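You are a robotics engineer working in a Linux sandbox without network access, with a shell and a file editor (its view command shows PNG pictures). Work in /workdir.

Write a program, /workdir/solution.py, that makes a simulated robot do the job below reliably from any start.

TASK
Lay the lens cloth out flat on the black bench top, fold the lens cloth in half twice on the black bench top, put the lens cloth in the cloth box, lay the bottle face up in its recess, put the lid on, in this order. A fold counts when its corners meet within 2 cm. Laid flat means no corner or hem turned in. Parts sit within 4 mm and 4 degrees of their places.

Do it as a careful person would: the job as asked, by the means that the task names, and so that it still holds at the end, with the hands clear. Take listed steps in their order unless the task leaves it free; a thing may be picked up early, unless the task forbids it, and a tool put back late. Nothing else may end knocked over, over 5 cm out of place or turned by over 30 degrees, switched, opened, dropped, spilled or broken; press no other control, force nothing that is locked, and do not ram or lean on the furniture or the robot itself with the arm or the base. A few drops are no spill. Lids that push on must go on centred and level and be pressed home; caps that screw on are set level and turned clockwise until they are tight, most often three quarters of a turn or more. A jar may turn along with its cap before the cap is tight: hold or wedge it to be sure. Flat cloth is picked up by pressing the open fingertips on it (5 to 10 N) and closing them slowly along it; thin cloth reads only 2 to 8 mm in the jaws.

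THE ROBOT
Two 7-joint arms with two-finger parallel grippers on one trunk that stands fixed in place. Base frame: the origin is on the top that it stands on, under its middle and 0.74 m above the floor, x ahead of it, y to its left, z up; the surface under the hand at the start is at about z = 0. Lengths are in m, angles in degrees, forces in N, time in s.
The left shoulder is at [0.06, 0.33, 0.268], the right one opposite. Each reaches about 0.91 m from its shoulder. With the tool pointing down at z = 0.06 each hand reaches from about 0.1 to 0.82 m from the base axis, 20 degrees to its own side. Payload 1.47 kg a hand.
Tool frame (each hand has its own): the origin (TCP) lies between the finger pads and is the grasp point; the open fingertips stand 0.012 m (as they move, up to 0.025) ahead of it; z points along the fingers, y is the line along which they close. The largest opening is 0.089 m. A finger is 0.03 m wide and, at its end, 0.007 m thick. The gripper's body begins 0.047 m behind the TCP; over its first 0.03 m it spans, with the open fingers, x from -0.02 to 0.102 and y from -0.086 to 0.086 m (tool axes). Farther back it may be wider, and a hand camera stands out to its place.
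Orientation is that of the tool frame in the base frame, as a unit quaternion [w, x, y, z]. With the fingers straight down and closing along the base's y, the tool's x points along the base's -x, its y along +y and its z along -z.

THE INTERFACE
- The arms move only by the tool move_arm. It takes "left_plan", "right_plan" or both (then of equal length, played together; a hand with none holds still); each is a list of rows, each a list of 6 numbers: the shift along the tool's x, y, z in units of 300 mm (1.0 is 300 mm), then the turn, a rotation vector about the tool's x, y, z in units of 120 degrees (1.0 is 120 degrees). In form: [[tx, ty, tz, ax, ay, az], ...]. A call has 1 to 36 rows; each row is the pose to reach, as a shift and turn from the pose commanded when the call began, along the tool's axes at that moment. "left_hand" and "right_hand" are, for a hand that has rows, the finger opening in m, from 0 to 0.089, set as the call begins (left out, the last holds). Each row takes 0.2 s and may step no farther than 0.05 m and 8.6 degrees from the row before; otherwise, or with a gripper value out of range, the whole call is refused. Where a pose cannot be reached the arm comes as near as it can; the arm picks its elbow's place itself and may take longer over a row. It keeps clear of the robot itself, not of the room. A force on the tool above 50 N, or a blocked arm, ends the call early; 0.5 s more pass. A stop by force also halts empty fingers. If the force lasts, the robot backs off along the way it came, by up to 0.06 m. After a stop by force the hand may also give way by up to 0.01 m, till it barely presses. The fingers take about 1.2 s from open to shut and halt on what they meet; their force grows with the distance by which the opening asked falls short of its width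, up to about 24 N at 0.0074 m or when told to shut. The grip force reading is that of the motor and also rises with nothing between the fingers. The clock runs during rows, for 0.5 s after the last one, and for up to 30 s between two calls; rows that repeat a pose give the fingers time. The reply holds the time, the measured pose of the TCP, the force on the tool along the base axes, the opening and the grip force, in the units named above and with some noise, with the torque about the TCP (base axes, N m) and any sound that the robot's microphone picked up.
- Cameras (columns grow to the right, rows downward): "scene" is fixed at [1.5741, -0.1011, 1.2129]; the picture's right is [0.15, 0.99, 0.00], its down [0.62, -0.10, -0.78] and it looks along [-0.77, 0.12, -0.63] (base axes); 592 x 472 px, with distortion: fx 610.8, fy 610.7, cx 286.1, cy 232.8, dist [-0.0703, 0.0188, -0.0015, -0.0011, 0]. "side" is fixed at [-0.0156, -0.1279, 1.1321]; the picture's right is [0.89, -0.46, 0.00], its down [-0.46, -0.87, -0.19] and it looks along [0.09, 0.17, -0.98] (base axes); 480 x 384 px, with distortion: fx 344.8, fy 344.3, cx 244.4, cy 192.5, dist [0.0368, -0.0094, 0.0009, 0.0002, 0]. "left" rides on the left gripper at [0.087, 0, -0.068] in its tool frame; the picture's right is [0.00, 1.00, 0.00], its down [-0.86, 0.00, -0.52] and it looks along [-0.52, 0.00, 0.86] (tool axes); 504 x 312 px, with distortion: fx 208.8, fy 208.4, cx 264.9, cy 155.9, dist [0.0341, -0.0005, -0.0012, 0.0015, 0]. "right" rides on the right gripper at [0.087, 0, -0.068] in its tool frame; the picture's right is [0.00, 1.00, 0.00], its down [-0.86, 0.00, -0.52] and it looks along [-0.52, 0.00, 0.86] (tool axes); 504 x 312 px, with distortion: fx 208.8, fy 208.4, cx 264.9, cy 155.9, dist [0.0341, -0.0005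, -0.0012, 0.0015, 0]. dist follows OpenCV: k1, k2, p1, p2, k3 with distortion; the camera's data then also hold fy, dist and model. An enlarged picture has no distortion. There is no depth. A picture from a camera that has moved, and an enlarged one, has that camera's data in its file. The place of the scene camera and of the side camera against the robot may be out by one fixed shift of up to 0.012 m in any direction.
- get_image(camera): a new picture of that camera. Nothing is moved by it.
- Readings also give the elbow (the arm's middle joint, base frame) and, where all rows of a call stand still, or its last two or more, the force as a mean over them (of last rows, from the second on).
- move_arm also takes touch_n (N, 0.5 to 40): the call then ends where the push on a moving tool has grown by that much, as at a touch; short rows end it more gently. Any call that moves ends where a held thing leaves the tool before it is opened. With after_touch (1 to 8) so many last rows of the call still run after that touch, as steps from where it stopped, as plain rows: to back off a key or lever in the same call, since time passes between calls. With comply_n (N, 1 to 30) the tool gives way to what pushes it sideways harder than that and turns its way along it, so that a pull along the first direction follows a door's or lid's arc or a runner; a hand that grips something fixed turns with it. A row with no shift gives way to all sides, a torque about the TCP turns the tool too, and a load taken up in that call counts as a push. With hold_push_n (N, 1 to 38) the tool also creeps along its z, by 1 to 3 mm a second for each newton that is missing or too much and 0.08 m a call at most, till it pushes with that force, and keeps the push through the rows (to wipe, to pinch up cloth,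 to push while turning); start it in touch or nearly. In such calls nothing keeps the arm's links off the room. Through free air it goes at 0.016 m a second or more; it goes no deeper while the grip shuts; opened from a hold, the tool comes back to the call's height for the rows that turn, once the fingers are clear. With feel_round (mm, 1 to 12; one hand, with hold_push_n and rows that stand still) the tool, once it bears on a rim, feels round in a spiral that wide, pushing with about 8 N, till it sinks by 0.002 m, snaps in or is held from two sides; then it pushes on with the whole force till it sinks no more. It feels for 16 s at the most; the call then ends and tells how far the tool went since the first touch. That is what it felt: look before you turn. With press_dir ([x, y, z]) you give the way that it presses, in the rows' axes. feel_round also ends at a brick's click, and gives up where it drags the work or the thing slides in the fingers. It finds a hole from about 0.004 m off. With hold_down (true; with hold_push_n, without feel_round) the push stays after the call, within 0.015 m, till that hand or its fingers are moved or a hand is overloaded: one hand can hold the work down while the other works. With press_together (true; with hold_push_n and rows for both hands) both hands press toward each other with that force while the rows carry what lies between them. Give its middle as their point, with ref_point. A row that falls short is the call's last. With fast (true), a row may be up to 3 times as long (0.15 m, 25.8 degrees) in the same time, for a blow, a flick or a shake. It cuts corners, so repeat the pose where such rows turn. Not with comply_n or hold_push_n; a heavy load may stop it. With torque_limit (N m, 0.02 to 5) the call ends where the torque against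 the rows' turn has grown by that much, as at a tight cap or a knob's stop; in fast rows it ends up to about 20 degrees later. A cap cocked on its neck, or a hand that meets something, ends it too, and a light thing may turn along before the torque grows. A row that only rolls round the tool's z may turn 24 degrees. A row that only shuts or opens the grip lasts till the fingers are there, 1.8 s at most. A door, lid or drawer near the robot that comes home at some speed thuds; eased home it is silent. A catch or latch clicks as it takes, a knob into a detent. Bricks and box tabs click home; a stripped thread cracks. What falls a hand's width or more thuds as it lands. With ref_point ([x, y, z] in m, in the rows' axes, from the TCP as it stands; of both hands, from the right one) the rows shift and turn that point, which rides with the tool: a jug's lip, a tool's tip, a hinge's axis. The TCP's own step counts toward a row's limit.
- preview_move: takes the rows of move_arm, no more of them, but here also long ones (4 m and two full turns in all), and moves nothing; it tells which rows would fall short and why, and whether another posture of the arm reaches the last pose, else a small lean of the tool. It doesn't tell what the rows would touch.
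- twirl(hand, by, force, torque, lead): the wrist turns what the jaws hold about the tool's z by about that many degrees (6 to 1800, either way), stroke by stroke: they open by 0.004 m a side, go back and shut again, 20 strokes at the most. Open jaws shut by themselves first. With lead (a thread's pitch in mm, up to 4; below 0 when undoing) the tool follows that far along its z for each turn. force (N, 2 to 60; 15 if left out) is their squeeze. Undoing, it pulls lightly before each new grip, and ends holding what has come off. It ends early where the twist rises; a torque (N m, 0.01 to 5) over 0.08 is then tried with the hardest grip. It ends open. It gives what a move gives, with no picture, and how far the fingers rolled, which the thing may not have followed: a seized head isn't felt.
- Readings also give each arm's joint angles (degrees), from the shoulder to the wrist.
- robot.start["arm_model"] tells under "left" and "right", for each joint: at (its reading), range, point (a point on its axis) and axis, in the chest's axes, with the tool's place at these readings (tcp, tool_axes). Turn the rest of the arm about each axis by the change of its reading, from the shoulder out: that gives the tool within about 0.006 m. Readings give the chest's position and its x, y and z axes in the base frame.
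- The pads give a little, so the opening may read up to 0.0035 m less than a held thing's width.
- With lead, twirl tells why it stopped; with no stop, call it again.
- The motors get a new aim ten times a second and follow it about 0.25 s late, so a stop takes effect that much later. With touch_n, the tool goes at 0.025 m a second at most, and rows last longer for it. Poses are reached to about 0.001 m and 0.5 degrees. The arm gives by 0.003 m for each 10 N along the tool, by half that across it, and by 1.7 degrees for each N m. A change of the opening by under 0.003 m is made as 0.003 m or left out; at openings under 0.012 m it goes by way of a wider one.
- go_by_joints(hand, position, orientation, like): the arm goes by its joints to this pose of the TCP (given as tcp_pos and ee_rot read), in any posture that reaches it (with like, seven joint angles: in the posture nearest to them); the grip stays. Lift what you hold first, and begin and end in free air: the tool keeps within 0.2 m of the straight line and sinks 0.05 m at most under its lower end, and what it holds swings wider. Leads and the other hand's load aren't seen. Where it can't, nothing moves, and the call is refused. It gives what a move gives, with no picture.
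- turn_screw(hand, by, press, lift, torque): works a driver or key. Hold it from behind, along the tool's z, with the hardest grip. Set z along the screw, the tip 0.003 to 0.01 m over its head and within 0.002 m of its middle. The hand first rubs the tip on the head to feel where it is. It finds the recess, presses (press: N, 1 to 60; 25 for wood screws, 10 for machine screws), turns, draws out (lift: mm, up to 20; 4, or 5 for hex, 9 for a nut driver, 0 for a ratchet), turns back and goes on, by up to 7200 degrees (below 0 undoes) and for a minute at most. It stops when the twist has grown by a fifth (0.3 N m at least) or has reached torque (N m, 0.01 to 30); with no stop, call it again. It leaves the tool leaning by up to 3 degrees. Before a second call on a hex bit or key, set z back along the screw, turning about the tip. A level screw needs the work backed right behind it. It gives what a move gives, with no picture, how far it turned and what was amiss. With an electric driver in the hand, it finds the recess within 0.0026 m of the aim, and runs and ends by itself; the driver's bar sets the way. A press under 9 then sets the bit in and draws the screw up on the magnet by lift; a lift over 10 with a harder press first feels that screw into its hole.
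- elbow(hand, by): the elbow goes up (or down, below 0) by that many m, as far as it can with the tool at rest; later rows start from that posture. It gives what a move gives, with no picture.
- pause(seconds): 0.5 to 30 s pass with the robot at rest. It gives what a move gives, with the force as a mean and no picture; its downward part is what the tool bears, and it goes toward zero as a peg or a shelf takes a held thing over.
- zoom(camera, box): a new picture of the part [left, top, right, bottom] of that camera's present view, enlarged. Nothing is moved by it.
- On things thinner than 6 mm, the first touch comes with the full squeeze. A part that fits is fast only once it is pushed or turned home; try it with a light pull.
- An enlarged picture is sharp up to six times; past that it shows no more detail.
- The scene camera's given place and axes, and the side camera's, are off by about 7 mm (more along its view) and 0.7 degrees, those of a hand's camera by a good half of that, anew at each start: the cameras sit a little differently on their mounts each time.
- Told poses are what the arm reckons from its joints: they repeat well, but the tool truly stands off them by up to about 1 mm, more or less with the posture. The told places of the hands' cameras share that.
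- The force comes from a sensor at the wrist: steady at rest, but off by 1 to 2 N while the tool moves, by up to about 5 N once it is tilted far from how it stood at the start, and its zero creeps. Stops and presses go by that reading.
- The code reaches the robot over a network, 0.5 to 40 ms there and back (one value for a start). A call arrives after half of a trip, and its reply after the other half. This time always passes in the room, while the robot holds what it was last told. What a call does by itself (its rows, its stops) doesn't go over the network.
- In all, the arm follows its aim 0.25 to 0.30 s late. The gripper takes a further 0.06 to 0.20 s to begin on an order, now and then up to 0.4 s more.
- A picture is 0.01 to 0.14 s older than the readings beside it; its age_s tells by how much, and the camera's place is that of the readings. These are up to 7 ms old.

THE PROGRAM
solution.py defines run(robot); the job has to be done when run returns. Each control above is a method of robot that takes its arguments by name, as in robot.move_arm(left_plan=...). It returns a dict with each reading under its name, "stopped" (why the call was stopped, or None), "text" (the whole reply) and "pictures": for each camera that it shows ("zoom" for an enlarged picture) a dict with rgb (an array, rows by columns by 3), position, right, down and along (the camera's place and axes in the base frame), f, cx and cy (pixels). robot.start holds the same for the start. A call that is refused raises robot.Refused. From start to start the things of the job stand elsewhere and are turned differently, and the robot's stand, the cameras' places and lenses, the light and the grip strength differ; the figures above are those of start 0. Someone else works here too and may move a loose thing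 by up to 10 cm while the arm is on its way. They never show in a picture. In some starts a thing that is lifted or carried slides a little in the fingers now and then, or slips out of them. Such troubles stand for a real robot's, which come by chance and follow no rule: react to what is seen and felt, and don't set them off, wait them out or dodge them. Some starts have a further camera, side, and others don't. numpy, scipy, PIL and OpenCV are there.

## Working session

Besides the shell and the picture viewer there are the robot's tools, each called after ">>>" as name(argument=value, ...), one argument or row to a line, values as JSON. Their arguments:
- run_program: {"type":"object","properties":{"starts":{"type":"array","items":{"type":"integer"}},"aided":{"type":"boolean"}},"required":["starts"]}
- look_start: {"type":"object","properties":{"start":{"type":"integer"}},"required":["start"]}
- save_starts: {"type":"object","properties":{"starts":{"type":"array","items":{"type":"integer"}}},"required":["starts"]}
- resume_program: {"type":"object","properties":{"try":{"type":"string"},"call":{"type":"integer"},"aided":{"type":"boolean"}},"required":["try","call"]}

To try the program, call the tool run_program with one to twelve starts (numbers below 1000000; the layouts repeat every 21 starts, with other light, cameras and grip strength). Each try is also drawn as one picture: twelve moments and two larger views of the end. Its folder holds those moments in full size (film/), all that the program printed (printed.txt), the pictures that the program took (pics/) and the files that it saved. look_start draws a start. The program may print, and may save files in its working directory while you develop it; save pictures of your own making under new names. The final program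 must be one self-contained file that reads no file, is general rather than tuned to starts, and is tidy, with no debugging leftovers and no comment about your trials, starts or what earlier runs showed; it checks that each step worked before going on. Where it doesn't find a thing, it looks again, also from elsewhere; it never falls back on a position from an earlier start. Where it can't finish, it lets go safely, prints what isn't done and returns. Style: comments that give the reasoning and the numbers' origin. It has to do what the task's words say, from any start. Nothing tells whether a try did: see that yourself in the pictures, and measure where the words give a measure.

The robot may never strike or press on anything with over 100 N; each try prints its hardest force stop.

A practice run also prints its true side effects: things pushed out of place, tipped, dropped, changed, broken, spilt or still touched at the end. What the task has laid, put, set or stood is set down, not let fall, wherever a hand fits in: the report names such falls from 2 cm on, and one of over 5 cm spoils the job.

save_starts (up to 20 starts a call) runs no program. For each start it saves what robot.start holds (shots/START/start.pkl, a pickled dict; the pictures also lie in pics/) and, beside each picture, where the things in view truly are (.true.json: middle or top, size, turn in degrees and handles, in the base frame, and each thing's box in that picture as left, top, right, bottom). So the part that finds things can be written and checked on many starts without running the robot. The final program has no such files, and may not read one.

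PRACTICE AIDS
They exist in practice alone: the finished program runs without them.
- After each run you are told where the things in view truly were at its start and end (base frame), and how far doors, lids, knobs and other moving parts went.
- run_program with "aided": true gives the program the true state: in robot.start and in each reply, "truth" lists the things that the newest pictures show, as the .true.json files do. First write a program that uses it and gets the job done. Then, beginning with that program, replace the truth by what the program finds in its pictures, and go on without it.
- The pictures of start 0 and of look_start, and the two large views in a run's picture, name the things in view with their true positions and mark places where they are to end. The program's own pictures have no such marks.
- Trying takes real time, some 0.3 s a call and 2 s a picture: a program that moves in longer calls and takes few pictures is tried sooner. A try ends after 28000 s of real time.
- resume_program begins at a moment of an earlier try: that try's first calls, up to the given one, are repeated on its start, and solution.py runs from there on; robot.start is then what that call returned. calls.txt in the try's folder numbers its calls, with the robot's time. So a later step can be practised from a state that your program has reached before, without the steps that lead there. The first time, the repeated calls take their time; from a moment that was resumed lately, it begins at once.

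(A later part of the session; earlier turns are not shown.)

```bash
cd /workdir; cat src/30_sight.py
```

```text
# -------------------------------------------------------------------- sight
# The colour tests compare channels with each other, so they hold in any light.
def is_yellow(r, g, b):
    return (np.minimum(r, g) - b > 0.3 * np.maximum(r, g) + 6) & (g > 0.68 * r) & (g < 1.25 * r)


def is_blue(r, g, b):
    return (b - r > 0.24 * b + 5) & (b > 1.02 * g) & (g > r)


def is_green(r, g, b):
    return (g - r > 0.14 * g + 6) & (g > 1.03 * b)


class View:
    """An undistorted picture and the place it was taken from."""

    def __init__(self, picture, cast=1.0):
        self.rgb = cv2.GaussianBlur((picture["rgb"] / cast).astype(np.float32), (0, 0), 0.8)
        self.position = np.array(picture["position"])
        self.axes = np.array([picture["right"], picture["down"], picture["along"]])
        self.f, self.middle = picture["f"], np.array([picture["cx"], picture["cy"]])
        # where a thing's outline is not its own: along the frame, and at the fingers
        self.blind = np.ones(self.rgb.shape[:2], np.uint8)
        self.blind[3:-3, 3:-3] = 0
        self.doubt = 0.0  # by how much the camera may be off along its view

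    def remounted(self, error):
        """This view with the camera shifted and turned (m, rad, along its own axes)."""
        view = copy.copy(self)
        view.position = self.position + error[:3] @ self.axes
        view.axes = Rot.from_rotvec(error[3:]).as_matrix().T @ self.axes
        return view

    def pixels(self, points):
        rays = (np.asarray(points) - self.position) @ self.axes.T
        return self.middle + self.f * rays[..., :2] / np.maximum(rays[..., 2:], 1e-3)

    def on_plane(self, pixels, z):
        rays = np.c_[(pixels - self.middle) / self.f, np.ones(len(pixels))] @ self.axes
        return self.position[:2] + rays[:, :2] * (z - self.position[2]) / np.minimum(rays[:, 2:], -0.05)

    def colours(self, pixels):
        pixels = pixels.astype(np.float32)
        return cv2.remap(self.rgb, pixels[..., 0], pixels[..., 1], cv2.INTER_LINEAR, borderMode=cv2.BORDER_REPLICATE)

    def sample(self, frame, along, across, z):
        """The colours, as (r, g, b), on a grid of points given in a thing's frame."""
        u, v = np.meshgrid(along, across, indexing="ij")
        xy = frame[:2] + u[..., None] * towards(frame[2]) + v[..., None] * towards(frame[2] + 90)
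        return np.moveaxis(self.colours(self.pixels(np.dstack([xy, np.full(u.shape, z)]))), 2, 0)

    def patches(self, colour, z, least):
        """The patches of that colour with at least that area at the height z, largest first, as
        (area, outline in pixels, which of these pixels are truly the patch's edge)."""
        mask = colour(*np.moveaxis(self.rgb, 2, 0)).astype(np.uint8)
        found = []
        for contour in cv2.findContours(mask, cv2.RETR_EXTERNAL, cv2.CHAIN_APPROX_NONE)[0]:
            edge = contour[:, 0]
            area = cv2.contourArea(self.on_plane(edge, z).astype(np.float32))
            if area >= least and len(edge) >= 12:
                found.append((area, self._sharpened(edge), self.blind[edge[:, 1], edge[:, 0]] == 0))
        return sorted(found, key=lambda patch: -patch[0])

    def _sharpened(self, edge):
        """Moves each pixel of an outline across it, to where the colour changes fastest."""
        normals = (np.roll(edge, -3, axis=0) - np.roll(edge, 3, axis=0))[:, ::-1] * [1, -1]
        normals = normals / np.maximum(np.linalg.norm(normals, axis=1, keepdims=True), 1)
        steps = np.arange(-3, 3.1, 0.5)
        profiles = self.colours(edge[:, None] + steps[:, None] * normals[:, None])
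        weights = np.sum(np.diff(profiles, axis=1) ** 2, axis=2) ** 2 + 1e-6
        return edge + normals * (weights @ (steps[1:] - 0.25) / weights.sum(axis=1))[:, None]


class Thing:
    """A rigid thing. It is found by a coloured part that is an upright rectangular block.
    A frame is (x, y, yaw), with yaw along the length."""
    name = colour = length = width = bottom = top = None
    size = None      # length, width and height of the whole thing
    rounding = 0.0
    close_up = 0.35  # the camera's height for a measurement

    def misses(self, view, edge, frame, lift=0.0):
        """By how much the rays through these edge pixels miss the block's outline."""
        return np.min([outside(view.on_plane(edge, z + lift), frame, self.length, self.width, self.rounding)
                       for z in np.linspace(self.bottom, self.top, 3)], axis=0)

    def _fit(self, view, edge, lift):
        middle, _, yaw = cv2.minAreaRect(view.on_plane(edge, self.top + lift).astype(np.float32))

        def costs(x):
            nearer = view.remounted(np.r_[0, 0, x[3] * view.doubt, 0, 0, 0])
            return np.r_[self.misses(nearer, edge, x[:3], lift), 0.001 * x[3]]

        fits = []
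        for turn in (0, 90):
            x = np.r_[middle, yaw + turn, 0]
            for scale in (0.05 * self.width, 0.015 * self.width):
                fit = least_squares(costs, x, loss="cauchy", f_scale=scale, x_scale=[0.001, 0.001, 0.5, 0.1],
                                    bounds=([-np.inf] * 3 + [-1], [np.inf] * 3 + [1]))
                x = fit.x
            fits.append(fit)
        return min(fits, key=lambda f: f.cost)

    def spot(self, view, lift=0.0):
        """The thing's frame and its edge pixels, or None if the view does not show it. It
        stands that much above the bench."""
        full = self.length * self.width
        for area, edge, true in view.patches(self.colour, self.top + lift, 0.35 * full):
            # a block's outline is convex: dents in it come from glare, or from things in front
            hull = cv2.convexHull(edge.astype(np.float32))
            true = true & [cv2.pointPolygonTest(hull, tuple(pixel), True) < 3 for pixel in edge]
            if area < 2 * full and true.mean() > 0.3:
                edge = edge[true][::1 + true.sum() // 300]
                fit = self._fit(view, edge, lift)
                if np.mean(np.abs(fit.fun) < 0.04 * self.width + 0.002) > 0.65:
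                    frame = self.recognise(view, fit.x[:3], lift)
                    if frame is not None:
                        return frame, edge
        return None

    def recognise(self, view, block, lift):
        """The thing's frame, given its block's, or None if that block is something else."""
        raise NotImplementedError


# The kit's sizes are as measured on it.
class Box(Thing):
    """Its yaw points from the bottle's end, which holds dark foam, to the cloth's end."""
    name, colour = "box", staticmethod(is_blue)
    length, width, bottom, top, rounding = 0.28, 0.21, 0.0, 0.05, 0.005
    size = (0.28, 0.21, 0.05)

    def recognise(self, view, block, lift):
        for frame in (block, block + [0, 0, 180]):
            r, g, b = view.sample(frame, np.linspace(-0.11, -0.08, 5), [-0.08, -0.07, 0.07, 0.08], 0.02)
            if np.mean(~is_blue(r, g, b) & ~is_yellow(r, g, b)) > 0.5:
                return np.r_[frame[:2], wrap(frame[2])]
        return None


class Lid(Thing):
    """A plate on a low lip, with a dark knob in its middle."""
    name, colour = "lid", staticmethod(is_blue)
    length, width, bottom, top = 0.284, 0.214, 0.008, 0.012
    size = (0.284, 0.214, 0.012)
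    # It is held by the knob: that is so thick, the fingertips stay so high, and the hand may be so turned.
    thickness, tips_at, turns = 0.030, 0.015, (0, 90, 180, 270)

    def recognise(self, view, block, lift):
        knob = is_blue(*view.sample(block, [-0.004, 0.004], [-0.004, 0.004], 0.034 + lift))
        plate = is_blue(*view.sample(block, [-0.1, -0.08, 0.08, 0.1], [-0.07, 0.07], self.top + lift))
        return block if knob.mean() < 0.5 and plate.mean() > 0.7 else None


class Bottle(Thing):
    """Found by its green label. Its yaw points to the cap."""
    name, colour = "bottle", staticmethod(is_green)
    length, width, bottom, top = 0.050, 0.022, 0.028, 0.028
    size = (0.108, 0.034, 0.028)
    thickness, tips_at, turns = 0.034, 0.010, (0, 180)
    close_up = 0.24
    label_offset = 0.016  # from the label's middle to the bottle's

    def recognise(self, view, block, lift):
        z = self.top + lift
        rim = view.sample(block, [-0.031, 0.031], [-0.006, 0.006], z)
        if np.median(rim[0]) < 1.3 * view.sample(block, [-0.022, 0.022], [-0.009, 0.009], z)[0].mean():
            return None  # no white body round it

        def cap_ahead(frame):
            # The label reads towards the cap, and its lower line is the longer one. Also the
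            # cap is darker than the bench.
            ends = np.r_[np.linspace(-0.02, -0.013, 8), np.linspace(0.013, 0.02, 8)]
            line = view.sample(frame, ends, np.linspace(-0.006, -0.002, 5), z)[0].mean()
            cap = view.sample(frame, np.linspace(0.048, 0.064, 5), np.linspace(-0.008, 0.008, 5), 0.02 + lift).mean()
            return np.log(line + 1) - 0.3 * np.log(cap + 1)

        frame = max((block, block + [0, 0, 180]), key=cap_ahead)
        return np.r_[frame[:2] + self.label_offset * towards(frame[2]), wrap(frame[2])]


BOX, LID, BOTTLE = Box(), Lid(), Bottle()
# Where the hands look when they search; each view shows some 0.3 m round its place.
SEARCH = {"left": [(0.3, 0.36), (0.3, 0.05), (0.25, 0.58), (0.15, 0.1)],
          "right": [(0.3, -0.36), (0.17, -0.13), (0.17, -0.54), (0.35, 0.0)]}


class Eyes:
    """Takes pictures with the hands' cameras and corrects for how these truly sit."""

    def __init__(self, arms):
        self.arms = arms
        self.lens = {h: arms.robot.get_image(camera=h)["pictures"][h] for h in HANDS}
        self.cast = {h: self._cast(self.lens[h]["rgb"]) for h in HANDS}
        self.error = {h: np.zeros(6) for h in HANDS}

    @staticmethod
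    def _cast(rgb):
        """The camera's colour cast, from the bench top, which is the commonest dark grey."""
        pixels = rgb.reshape(-1, 3).astype(float)
        light = pixels.max(axis=1)
        grey = np.median(pixels[(light > 35) & (light < 130) & (np.ptp(pixels, axis=1) < 0.25 * light)], axis=0)
        return grey / grey.mean() * [1.015, 1, 0.985]  # the bench itself is slightly bluish

    def snap(self, hand, point=None, radius=None):
        """A picture, enlarged to the ball of that radius round the point if one is given."""
        lens = self.lens[hand]
        size = np.array(lens["rgb"].shape[1::-1])
        tcp, rot = self.arms.frame(hand)
        box = np.r_[0, 0, size]
        if point is not None:
            ray = CAMERA_AXES @ (rot.inv().apply(point - tcp) - CAMERA)
            middle = np.clip([lens["cx"], lens["cy"]] + lens["f"] * ray[:2] / ray[2], 0, size)
            half = max(lens["f"] * radius / ray[2], 20)
            box = np.r_[np.maximum(middle - half, 0), np.minimum(middle + half, size)]
        picture = self.arms.robot.zoom(camera=hand, box=[int(v) for v in box])["pictures"]["zoom"]
        view = View(picture, self.cast[hand]).remounted(self.error[hand])
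        view.doubt = 0.0 if self.error[hand].any() else 0.025
        gap = self.arms.opening(hand) / 2
        tip = 0.028 - 0.28 * gap  # the fingers draw back as they open
        for side in (-1, 1):
            corners = [[x, side * (gap + y), z] for x in (-0.019, 0.019)
                       for y, z in ((-0.004, tip), (0.012, tip), (-0.004, -0.04), (0.04, -0.04))]
            hull = cv2.convexHull(view.pixels(tcp + rot.apply(corners)).astype(np.int32))
            cv2.fillConvexPoly(view.blind, hull, 1)
        return view

    def look(self, hand, xy, height, radius=None, yaw=None):
        """Brings the hand's camera over xy and takes a picture."""
        arms = self.arms
        yaws = arms.arm[hand].heading(xy) + np.array([0, -45, 45, -90, 90]) if yaw is None else [yaw]
        q = arms.view_pose(hand, xy, height, yaws)
        if dist(arms.at(hand), q) > 0.01:
            arms.hop(hand, q)
        if arms.opening(hand) < 0.085:
            arms.grip([hand], 0.089)
        return self.snap(hand, None if radius is None else np.r_[xy, 0], radius)

    def find(self, hand, thing, guess=None, lift=0.0):
        """The thing's frame, measured from close by. Where it is not at the guess, the hand
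        looks over its part of the bench from several places."""
        for place in [None] + SEARCH[hand]:
            try:
                if place is not None:
                    seen = thing.spot(self.look(hand, np.array(place), 0.42, 0.3), lift)
                    guess = None if seen is None else seen[0]
                for _ in range(3 if guess is not None else 0):
                    seen = thing.spot(self.look(hand, guess[:2], thing.close_up + lift, 0.55 * thing.length + 0.06), lift)
                    if seen is None:
                        break
                    if dist(seen[0][:2], guess[:2]) < 0.03:
                        return seen[0]
                    guess = seen[0]
            except Trouble as trouble:
                print(f"looking for the {thing.name}: {trouble}")
        raise Trouble(f"the {thing.name} is not to be seen")

    def calibrate(self, hand, thing, frame):
        """Each camera sits some 4 mm and half a degree off its told place. A thing of known size,
        seen from three sides, shows by how much: only the true mount makes the views agree."""
        heading = np.clip(self.arms.arm[hand].heading(frame), -30, 30)
        self.error[hand] = np.zeros(6)
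        sights = []
        for turn, height in ((-75, 0.35), (0, 0.30), (75, 0.35)):
            view = self.look(hand, frame[:2], height, 0.21, heading + turn)
            seen = thing.spot(view)
            if seen is None:
                raise Trouble(f"the {thing.name} was not seen from all sides")
            sights.append((view, seen[1]))

        def misses(x):
            return np.concatenate([thing.misses(view.remounted(x[:6]), edge, x[6:]) for view, edge in sights])

        def costs(x, scale):
            # stray pixels saturate; all edges together count as 30 readings good to 0.5 mm
            edges = scale * np.arctan(misses(x) / scale)
            return np.r_[edges / 0.0005 * np.sqrt(30 / len(edges)), x[:3] / [0.004, 0.004, 0.008], x[3:6] / np.radians(0.4)]

        x = np.r_[np.zeros(6), frame]
        for scale in (0.015, 0.004, 0.001):
            x = least_squares(costs, x, args=(scale,), x_scale=[.001] * 3 + [.003] * 3 + [.001, .001, .5]).x
        if np.mean(np.abs(misses(x)) < 0.002) < 0.8:
            raise Trouble(f"the views of the {thing.name} disagree")
        self.error[hand] = x[:6]
        return x[6:]
```

```bash
cd /workdir; cat src/40_cloth.py src/50_rigid.py
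```

```text
# -------------------------------------------------------------------- cloth
CLOTH = 0.315  # the length of a hem


class Outline:
    """The cloth's outline on the bench, anticlockwise, with a point for each millimetre.
    Folds inside it hardly show, so all judgements go by the outline alone."""

    def __init__(self, view, z=0.002):
        patches = view.patches(is_yellow, z, 0.0006)
        if not patches:
            raise Trouble("the cloth is not in view")
        self.area, edge, true = patches[0]
        ring = view.on_plane(edge, z)
        if cv2.contourArea(ring.astype(np.float32), True) < 0:
            ring, true = ring[::-1], true[::-1]
        ring = gaussian_filter1d(ring, 1, axis=0, mode="wrap")
        way = np.r_[0, np.cumsum(np.linalg.norm(np.roll(ring, -1, axis=0) - ring, axis=1))][:-1]
        marks = np.arange(0, way[-1], 0.001)
        self.points = np.c_[np.interp(marks, way, ring[:, 0]), np.interp(marks, way, ring[:, 1])]
        self.true = np.interp(marks, way, true) > 0.5
        self.middle = (self.points.min(axis=0) + self.points.max(axis=0)) / 2
        self.share = self.area / CLOTH ** 2

    def bends(self, reach=25):
        """For each point the inner angle and its bisector, judged over so many mm to each side."""
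        back, on = (np.roll(self.points, k, axis=0) - self.points for k in (reach, -reach))
        onward = np.degrees(np.arctan2(on[:, 1], on[:, 0]))
        angles = (np.degrees(np.arctan2(back[:, 1], back[:, 0])) - onward) % 360
        return angles, wrap(onward + angles / 2)

    def tip(self, index):
        angles, inward = self.bends()
        return Tip(self.points[index], inward[index], angles[index])

    def farthest(self, direction, near):
        """The tip that reaches farthest that way within 4 cm of near; on a plain edge, the nearest point."""
        away = np.linalg.norm(self.points - near, axis=1)
        return self.tip(int(np.argmax(self.points @ towards(direction) - 0.25 * away - (away > 0.04) - ~self.true)))

    def tips(self, widest=135):
        """The outline's tips, in order."""
        angles = self.bends()[0]
        sharpest = minimum_filter1d(angles, 61, mode="wrap")
        return [self.tip(i) for i in np.flatnonzero((angles == sharpest) & (angles < widest) & self.true)]

    def fit(self, length, width):
        """The frame of the rectangle of that size that fits best, how far the outline strays from
        it, and how far the rectangle's corners lie from the outline."""
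        middle, (a, b), yaw = cv2.minAreaRect(self.points.astype(np.float32))
        fit = least_squares(lambda f: outside(self.points[self.true][::3], f, length, width),
                            np.r_[middle, yaw + 90 * (a < b)], loss="soft_l1", f_scale=0.003, x_scale=[.001, .001, .5])
        gaps = [np.linalg.norm(self.points - corner, axis=1).min() for corner in corners_of(fit.x, length, width)]
        return fit.x, np.abs(fit.fun).max(), np.array(gaps)


Tip = namedtuple("Tip", "xy inward angle")


# ------------------------------------------------------------- rigid things
BENCH_FRONT = 0.51
BOX_FLOOR = 0.004
LID_SEAT = 0.042   # the lid rises by this from the bench to its seat: the box's height less its lip
RECESS = -0.100    # the places of the bottle's recess and of the cloth's compartment along the box
COMPARTMENT = 0.038


class Porter:
    """Finds and carries the box's lid and the bottle."""

    def __init__(self, arms, eyes):
        self.arms, self.eyes = arms, eyes
        self.things = arms.things

    def locate(self, thing, hand):
        """Measures where the thing now stands. If that hand does not find it, the other one searches."""
        guess = self.things.get(thing)
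        for searcher in (hand, other(hand)):
            self.arms.park(other(searcher))
            try:
                self.things[thing] = self.eyes.find(searcher, thing, guess)
                return self.things[thing]
            except Trouble as trouble:
                print(f"{searcher} hand: {trouble}")
        raise Trouble(f"the {thing.name} was not found")

    def grips(self, hand, thing, frame, goal, lift=0.0, floor=0.0):
        """The poses for taking the thing at its frame and for putting it down at the goal, either way
        round, or None. They lean as little as will do, and only about the line of closing, so that
        the pads stay flat on the thing. Leaning away from the camera lets that see what is held."""
        for lean in sorted(range(-42, 22, 3), key=lambda degrees: max(-degrees, 3 * degrees)):
            pairs = []
            for turn in thing.turns:
                q = pose(frame[:2], 0, frame[2] + turn, lean * towards(frame[2] + turn))
                q[2] = touch_height(q, thing.thickness) + thing.tips_at
                pairs += [[raised(q, q[2] + lift), raised(moved(q, frame, goal + [0, 0, flip]), q[2] + floor)] for flip in (0, 180)]
            for pair in pairs:
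                for q in pair:
                    q[3] = self.arms.arm[hand].yaw_near(q, q[3])
            for first, last in sorted(pairs, key=lambda p: 2 * abs(p[1][3] - p[0][3]) + abs(p[0][3] - self.arms.arm[hand].heading(frame))):
                if all(self.arms.suits(hand, raised(q, q[2] + up)) for q in (first, last) for up in (0, 0.06)):
                    return first, last
        return None

    def pick_up(self, hand, thing, q, spare):
        """Closes the fingers on the thing, coming down with that much to spare between them."""
        arms = self.arms
        arms.hop(hand, arms.arm[hand].eased(raised(q, 0.12)))
        arms.grip([hand], thing.thickness + spare)
        arms.move({hand: raised(q, max(q[2] + 0.03, 0.08))}, exact=True)
        if arms.move({hand: q}, exact=True, touch_n=6):
            raise Trouble(f"the fingers met something above the {thing.name}")
        arms.grip([hand], 0.0)
        self._check_grip(hand, thing)

    def _check_grip(self, hand, thing):
        if abs(self.arms.opening(hand) - thing.thickness + 0.001) > 0.004:
            raise Slip(f"the {thing.name} is not in the fingers")

    def swing(self, hand, thing, goal):
        """Takes the held thing to the goal pose, at that pose's height. Beside the arm's column it goes
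        round that, and it is turned mostly where it is the farthest from it."""
        arm = self.arms.arm[hand]
        pivot = np.r_[arm.shoulder[:2], 0]

        def to_front(q):
            excess = arm.heading(q) - np.clip(arm.heading(q), -45, 45)
            return [moved(q, pivot, pivot - [0, 0, turn]) for turn in np.linspace(0, excess, 1 + int(abs(excess) / 10 + 0.99))]

        out, back = to_front(raised(self.arms.at(hand), goal[2])), to_front(goal)[::-1]
        first, last = out[-1], back[0]
        turn = arm.yaw_near(last, last[3]) - first[3]
        for t in np.linspace(0, 1, 3 + int(abs(turn) / 12))[1:-1]:
            share = t ** 2 if arm.radius(last) > arm.radius(first) else 1 - (1 - t) ** 2
            out.append(moved(first, np.r_[first[:2], 0], np.r_[first[:2] + t * (last - first)[:2], turn * share]))
        self.arms.move({hand: out + back}, step=0.03, exact=thing is LID)
        self.arms.move({hand: goal}, exact=True)
        self._check_grip(hand, thing)

    def lower(self, hand, q):
        """Lowers the held thing until it stands. Returns how far above q that is."""
        self.arms.move({hand: raised(q, q[2] - 0.006)}, exact=True, touch_n=5)
        return self.arms.at(hand)[2] - q[2]

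    def release(self, hand, thing, spare=0.012):
        self.arms.grip([hand], thing.thickness + spare)
        self.arms.move({hand: raised(self.arms.at(hand), 0.135)})

    def shift(self, thing, goals):
        """Has the right hand put the thing on the bench, at the first of the goals that it can reach."""
        self.locate(thing, "right")
        self.arms.park("left")
        frame = self.things.pop(thing)
        try:
            for goal in goals:
                poses = self.grips("right", thing, frame, goal)
                if poses is not None:
                    break
            else:
                raise Trouble(f"the {thing.name} is out of the right hand's reach")
            first, last = poses
            self.pick_up("right", thing, first, 0.03)
            self.swing("right", thing, raised(last, last[2] + 0.045))
            self.arms.move({"right": raised(last, last[2] + 0.01)}, exact=True)
            self.lower("right", last)
            self.release("right", thing)
            frame = goal
        finally:
            self.things[thing] = frame
```

```bash
cd /workdir; cat src/60_job.py
```

```text
# ---------------------------------------------------------------------- job
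TIPS_DOWN = 0.026  # the TCP's height when the shut fingertips touch the bench
EMPTY = 0.001      # shut jaws read less than this only with nothing between them

# How far inside a tip the fingers close, and from what opening. A small bite gets a single
# layer most often, a larger one holds more surely.
BITES = ((0.016, 0.04), (0.022, 0.05), (0.025, 0.07), (0.035, 0.06))


class Job:
    def __init__(self, robot):
        self.arms = Arms(robot)
        self.eyes = Eyes(self.arms)
        self.porter = Porter(self.arms, self.eyes)
        self.things = self.arms.things
        self.place = None

    # ------------------------------------------------------------ getting ready
    def survey(self):
        arms, eyes = self.arms, self.eyes
        for hand, thing in (("left", BOX), ("right", LID)):
            self.park()
            self.things[thing] = eyes.calibrate(hand, thing, eyes.find(hand, thing))
        self.porter.locate(BOTTLE, "right")
        # The flat cloth goes at the bench's front edge, clear of the box, and as nearly between
        # the shoulders as that allows, because both hands must work close to them.
        box_edge = corners_of(self.things[BOX], *BOX.size[:2])[:, 1].min()
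        self.place = np.array([BENCH_FRONT - CLOTH / 2 - 0.01, min(0.04, box_edge - CLOTH / 2 - 0.04)])

    def make_room(self):
        """Moves the bottle and the lid out of the cloth's way, if they are in it."""
        zone = (np.r_[self.place + [0.02, 0], 0], (CLOTH + 0.11, CLOTH + 0.14))
        lid_aside = np.array([0.385, self.place[1] - 0.345, 0])
        lid_goes = apart(self.things[LID], LID.size, *zone) < 0
        taken = [zone] + [(lid_aside, np.add(LID.size, 0.02))] * int(lid_goes)
        bottle = self.things[BOTTLE]
        if any(apart(bottle, BOTTLE.size, *area) < 0 for area in taken):
            # The room that is left lies round the right column; the bench ends 0.955 right of the box.
            arm, taken = self.arms.arm["right"], taken + [(self.things[LID], LID.size)]
            spots = [np.r_[arm.shoulder[:2] + radius * towards(heading), heading + askew] for radius in (0.16, 0.19, 0.22)
                     for heading in range(-90, 91, 10) for askew in (0, bottle[2] - arm.heading(bottle))]
            spots = [spot for spot in spots if spot[1] > self.things[BOX][1] - 0.88
                     and all(apart(spot, BOTTLE.size, *area) > 0.01 for area in taken)]
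            self.porter.shift(BOTTLE, sorted(spots, key=lambda spot: dist(spot[:2], bottle[:2])))
        if lid_goes:
            self.porter.shift(LID, [lid_aside])

    # ------------------------------------------------------------ handling cloth
    def holds(self, *hands):
        return all(EMPTY < self.arms.opening(h) < 0.012 for h in hands)

    def see_cloth(self, hand, xy=None, height=0.44):
        """The outline of the whole cloth, seen from above."""
        for place in [self.place if xy is None else xy] + SEARCH[hand]:
            try:
                for _ in range(3):
                    outline = Outline(self.eyes.look(hand, np.array(place), height, 0.25, 0))
                    if outline.true.mean() > 0.97 or dist(outline.middle, place) < 0.03:
                        return outline
                    place = outline.middle
            except Trouble as trouble:
                print(f"looking for the cloth: {trouble}")
        raise Trouble("the cloth is not to be seen")

    def _closing_yaw(self, hand, xy, inward):
        """Closing along inward, with the cloth towards the other hand's side if the wrist allows."""
        yaw = inward + 90 * SIDE[hand]
        return yaw if abs(wrap(yaw - self.arms.arm[hand].heading(xy))) < 125 else yaw + 180

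    def pinch(self, spots, opening):
        """Presses the open fingertips on the cloth ({hand: (xy, yaw)}), closes them slowly, and lifts
        a little. Returns whether all hands hold."""
        arms = self.arms
        poses = {h: arms.grasp_pose(h, xy, TIPS_DOWN, yaw) for h, (xy, yaw) in spots.items()}
        hands = list(poses)
        arms.move({h: [raised(q, 0.09), raised(q, 0.04)] for h, q in poses.items()}, grip=opening)
        arms.move({h: raised(q, 0.02) for h, q in poses.items()}, exact=True, touch_n=4)
        arms.grip(hands, opening, rest=2, hold_push_n=8)
        for narrower in (0.03, 0.014, 0.0):
            self._squeeze(hands, narrower, hold_push_n=8)
        # A finger that drags on the bare bench spends part of the squeeze; a second try gets it all.
        weak = [h for h in hands if arms.now[h + "_grip_force"] < 12 and self.holds(h)]
        if weak:
            self._squeeze(weak, 0.009)
            self._squeeze(weak, 0.0)
        try:
            arms.rise(hands, 0.05)
        except Slip:
            return False
        return self.holds(*hands)

    def _squeeze(self, hands, opening, **options):
        try:
            self.arms.grip(hands, opening, **options)
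        except Slip:  # cloth that bunches up between the fingers is taken for a loss
            self.arms.grip(hands, opening, **options)

    def take(self, hand, tip, bites=BITES):
        """Pinches the cloth at that tip. Returns the tip as it was last seen."""
        for bite, opening in bites:
            yaw = self._closing_yaw(hand, tip.xy, tip.inward)
            closer = Outline(self.eyes.look(hand, tip.xy, 0.21, 0.09, yaw)).farthest(tip.inward + 180, tip.xy)
            if dist(closer.xy, tip.xy) > 0.041:
                raise Trouble("the cloth has moved")
            tip = closer
            xy = tip.xy + bite * towards(tip.inward)
            if self.pinch({hand: (xy, self._closing_yaw(hand, xy, tip.inward))}, opening):
                return tip
            self.let_go(hand)
        raise Trouble("the cloth could not be pinched")

    def let_go(self, *hands):
        self.arms.grip(hands, 0.04)
        self.arms.rise(hands, 0.12, fast=True)

    def wipe_off(self, ways, length=0.045):
        """Lets go and strokes the pinched fold out, each hand along its bearing."""
        arms = self.arms
        arms.grip(list(ways), 0.03)
        strokes = {}
        for h in ways:
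            stroke = [arms.arm[h].eased(shifted(arms.at(h), t * towards(ways[h]))) for t in np.linspace(0, length, 4)]
            strokes[h] = [raised(q, touch_height(q, 0.03) + 0.003) for q in stroke]
        arms.move(strokes)
        arms.rise(list(ways), 0.12, fast=True)

    def stretch(self, pair, first, last):
        """Parts the hands (pair(half span) gives their poses) until the cloth pulls, which it does all at
        once. Returns half the span at which it was last slack."""
        arms = self.arms
        forces = []
        for half in np.arange(first, last, 0.005):
            poses = pair(half)
            arms.move(poses, rest=2)
            between = unit(poses["left"][:3] - poses["right"][:3])
            forces.append(np.subtract(arms.now["right_mean force"], arms.now["left_mean force"]) @ between / 2)
            if forces[-1] - forces[0] > 0.9:
                break
        if not self.holds(*HANDS):
            raise Slip("the cloth has slipped")
        return half - 0.005

    # ------------------------------------------------------------ laying it flat
    def pinchable(self, hand, xy):
        """Whether that hand can get its fingers down there, clear of the other things."""
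        if xy[0] > BENCH_FRONT or self.arms.arm[other(hand)].radius(xy) < 0.22:
            return False
        if any(outside(xy[None], frame, *thing.size[:2])[0] < 0.038 for thing, frame in self.things.items()):
            return False
        return 0.17 < self.arms.arm[hand].radius(xy) < 0.70 and np.hypot(*xy) > 0.14

    def first_hold(self, outline, preferred):
        """Takes the cloth by its most outstanding tip. Returns the hand that has it."""
        choices = [(dist(tip.xy, outline.middle) - 0.001 * tip.angle - 0.1 * abs(self.arms.arm[h].radius(tip.xy) - 0.4)
                    + 0.05 * (h == preferred), h, tip)
                   for tip in outline.tips(170) for h in HANDS if self.pinchable(h, tip.xy + 0.02 * towards(tip.inward))]
        for _, hand, tip in sorted(choices, key=lambda choice: -choice[0]):
            try:
                self.arms.park(other(hand))
                self.take(hand, tip)
                return hand
            except Trouble as trouble:
                print(f"taking the cloth: {trouble}")
                self.recover()
        raise Trouble("no tip of the cloth is in reach")

    def trail(self, hand):
        """Lets the cloth hang from the hand and trails it down on the bench, so that what hung lowest,
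        which is a corner, becomes its tail. Returns the outline and the tail's index in it."""
        arms, y, side = self.arms, self.place[1], SIDE[hand]
        way = [pose((0.37, y + side * out), z) for out, z in ((-0.14, 0.47), (0.08, 0.32), (0.24, 0.17), (0.34, 0.095))]
        arms.move({hand: [raised(arms.at(hand), 0.12), raised(way[0], 0.25)]})
        arms.move({hand: way[0]}, step=0.016, rest=3)  # slowly, or it leaves the bench swinging
        arms.move({hand: way[1:]})
        if not self.holds(hand):
            raise Slip("the cloth has slipped")
        outline = Outline(self.eyes.look(other(hand), np.array([0.36, y - side * 0.03]), 0.38, 0.25, 0))
        return outline, int(np.argmax(np.linalg.norm(outline.points - arms.at(hand)[:2], axis=1)))

    def unfurl(self, outline):
        """From any state to one with a free hem. One hand gets a corner, the other a point on a hem near
        the opposite corner. The cloth hangs folded along the line between them; as that misses the
        diagonal, the larger part juts out with two neighbouring corners when it is laid down."""
        arms = self.arms
        keeper = "right" if self.place[1] > -0.04 else "left"  # it will end the farther from its column
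        hand = self.first_hold(outline, other(keeper))
        for trails in range(4):
            outline, tail = self.trail(hand)
            axis = outline.points[tail] - arms.at(hand)[:2]
            print("trail", hand, round(np.linalg.norm(axis), 3))
            # only from a corner does the cloth trail much longer than a hem
            if hand == keeper and (np.linalg.norm(axis) > 0.35 or trails > 1):
                break
            self.take(other(hand), outline.tip(tail))
            self.let_go(hand)
            arms.park(hand)
            hand = other(hand)
        beside = (tail + np.r_[-80:-55, 55:80]) % len(outline.points)
        sideways = np.abs((outline.points[beside] - outline.points[tail]) @ left_of(unit(axis)))
        self.take(other(hand), outline.tip(beside[np.argmax(sideways)]), bites=BITES[1:])
        apex = 35 * SIDE[hand]
        middle = self.place - [0.055, 0.03 * (hand == "left")]

        def pair(half, ahead=0.22, z=0.32):
            return {h: pose(middle + ahead * towards(apex) + half * towards(apex + 90 * SIDE[h]), z, apex) for h in HANDS}

        arms.move({h: [raised(arms.at(h), 0.14), pair(0.13)[h]] for h in HANDS})
        half = self.stretch(pair, 0.13, 0.21)
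        print("diagonal", round(2 * half, 3))
        arms.move({h: [pair(half, ahead, z)[h] for ahead, z in ((0.25, 0.29), (0.19, 0.24), (0.02, 0.07), (0, 0.04))] for h in HANDS})
        self.let_go(*HANDS)

    def open_hem(self, outline):
        """The best hem to lift the cloth by, as ({hand: corner}, which way to lay it), or None.
        The cloth keeps the same face up, or its corners would be left turned over: so it is
        laid towards the robot (-1) or away from it (1) as it lies beyond the hem or before it."""
        choices = []
        for left, right in permutations(outline.tips(130), 2):
            ahead = wrap(bearing(left.xy - right.xy) - 90)
            corners = {"left": left, "right": right}
            if not (0.25 < dist(left.xy, right.xy) < 0.335 and abs(ahead) < 115
                    and all(self.pinchable(h, tip.xy + 0.02 * towards(tip.inward)) for h, tip in corners.items())):
                continue
            for way in (1, -1):
                askew = [abs(wrap(tip.inward - ahead + SIDE[h] * (90 + 45 * way))) for h, tip in corners.items()]
                blunt = [abs(tip.angle - 90) for tip in corners.values()]
                cramped = [max(0, 0.22 - self.arms.arm[h].radius(tip.xy)) for h, tip in corners.items()]
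                if max(askew) < 32 and max(blunt) < 40 and (way == 1 or abs(ahead) < 50):
                    choices.append((sum(blunt) + 0.3 * sum(askew) + 0.1 * abs(ahead) + 400 * sum(cramped), corners, way))
        return min(choices, key=lambda choice: choice[0])[1:] if choices else None

    def spread(self, corners, way):
        """Lifts the cloth by two corners so that it hangs open, and lays it down."""
        arms = self.arms
        yaws = {}
        arms.park(*HANDS)
        for hand in sorted(HANDS, key=lambda h: arms.arm[h].radius(corners[h].xy)):
            inward = self.take(hand, corners[hand]).inward
            yaws[hand] = arms.at(hand)[3] + wrap(-SIDE[hand] * (90 + 45 * way) - inward)
        x, y = self.place

        def pair(half, ahead=0.05, z=0.345):
            # close to the shoulders the wrists lean forward, side by side
            lean = np.clip((0.06 - ahead) * 700 * z, 0, 42)
            return {h: pose((x + ahead, y + half * SIDE[h]), z, yaws[h], (lean, 0)) for h in HANDS}

        # the hem swings round its middle, so that the hands keep their distance
        askew = bearing(arms.at("left")[:2] - arms.at("right")[:2]) - 90
        halfway = {h: (raised(arms.at(h), 0.09) + pair(0.12, 0.04, 0.2)[h]) / 2 for h in HANDS}
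        middle = (halfway["left"][:2] + halfway["right"][:2]) / 2
        arms.move({h: [raised(arms.at(h), 0.09), np.r_[middle + 0.13 * towards(askew / 2 + 90 * SIDE[h]), halfway[h][2:]],
                       pair(0.12, 0.04, 0.2)[h], pair(0.115)[h]] for h in HANDS})
        half = self.stretch(pair, 0.115, 0.155)
        print("hem", round(2 * half, 3))
        # The lower hem touches down at the square's other side. From there the hands come down at
        # 45 degrees, so the cloth is laid without sliding, and at the end they draw it just taut.
        course = [(-0.175, 0.335), (-0.15, 0.305), (0.105, 0.05), (0.13, 0.032)]
        arms.move({h: pair(half, way * course[0][0], course[0][1])[h] for h in HANDS}, rest=2)
        arms.move({h: [pair(half, way * ahead, z)[h] for ahead, z in course[1:]] for h in HANDS}, step=0.035)
        self.wipe_off({h: SIDE[h] * (90 - 45 * way) for h in HANDS}, 0.035)

    def recover(self):
        """Sets down whatever cloth the hands hold, and clears them away."""
        arms = self.arms
        holding = [h for h in HANDS if arms.opening(h) < 0.012]
        if holding and max(arms.at(h)[2] for h in holding) > 0.07:
            arms.rise(holding, 0.12)
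            arms.move({h: [pose(self.place + [0, 0.12 * SIDE[h]], z) for z in (max(arms.at(h)[2], 0.12), 0.06)] for h in holding})
        if holding:
            arms.grip(holding, 0.04)
        arms.rise(HANDS, 0.12)
        self.park()

    def park(self):
        try:
            self.arms.park("right", "left")
        except Trouble:
            self.arms.park("left", "right")

    def flatten(self):
        """Works until the cloth lies flat. Returns its frame."""
        spreads = 0
        for _ in range(5):
            try:
                self.arms.park("left")
                outline = self.see_cloth("right")
                frame, stray, gaps = outline.fit(CLOTH, CLOTH)
                print(f"share {outline.share:.2f} stray {stray:.3f} {(gaps*1000).round()}")
                if stray < 0.008 and gaps.max() < 0.010:
                    return frame
                hem = self.open_hem(outline) if outline.share > 0.45 and spreads < 3 else None
                if hem:
                    spreads += 1
                    self.spread(*hem)
                else:
                    spreads = 0
                    self.unfurl(outline)
            except Trouble as trouble:
                print(f"laying the cloth flat: {trouble}")
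                self.recover()
        raise Trouble("the cloth would not lie flat")
```

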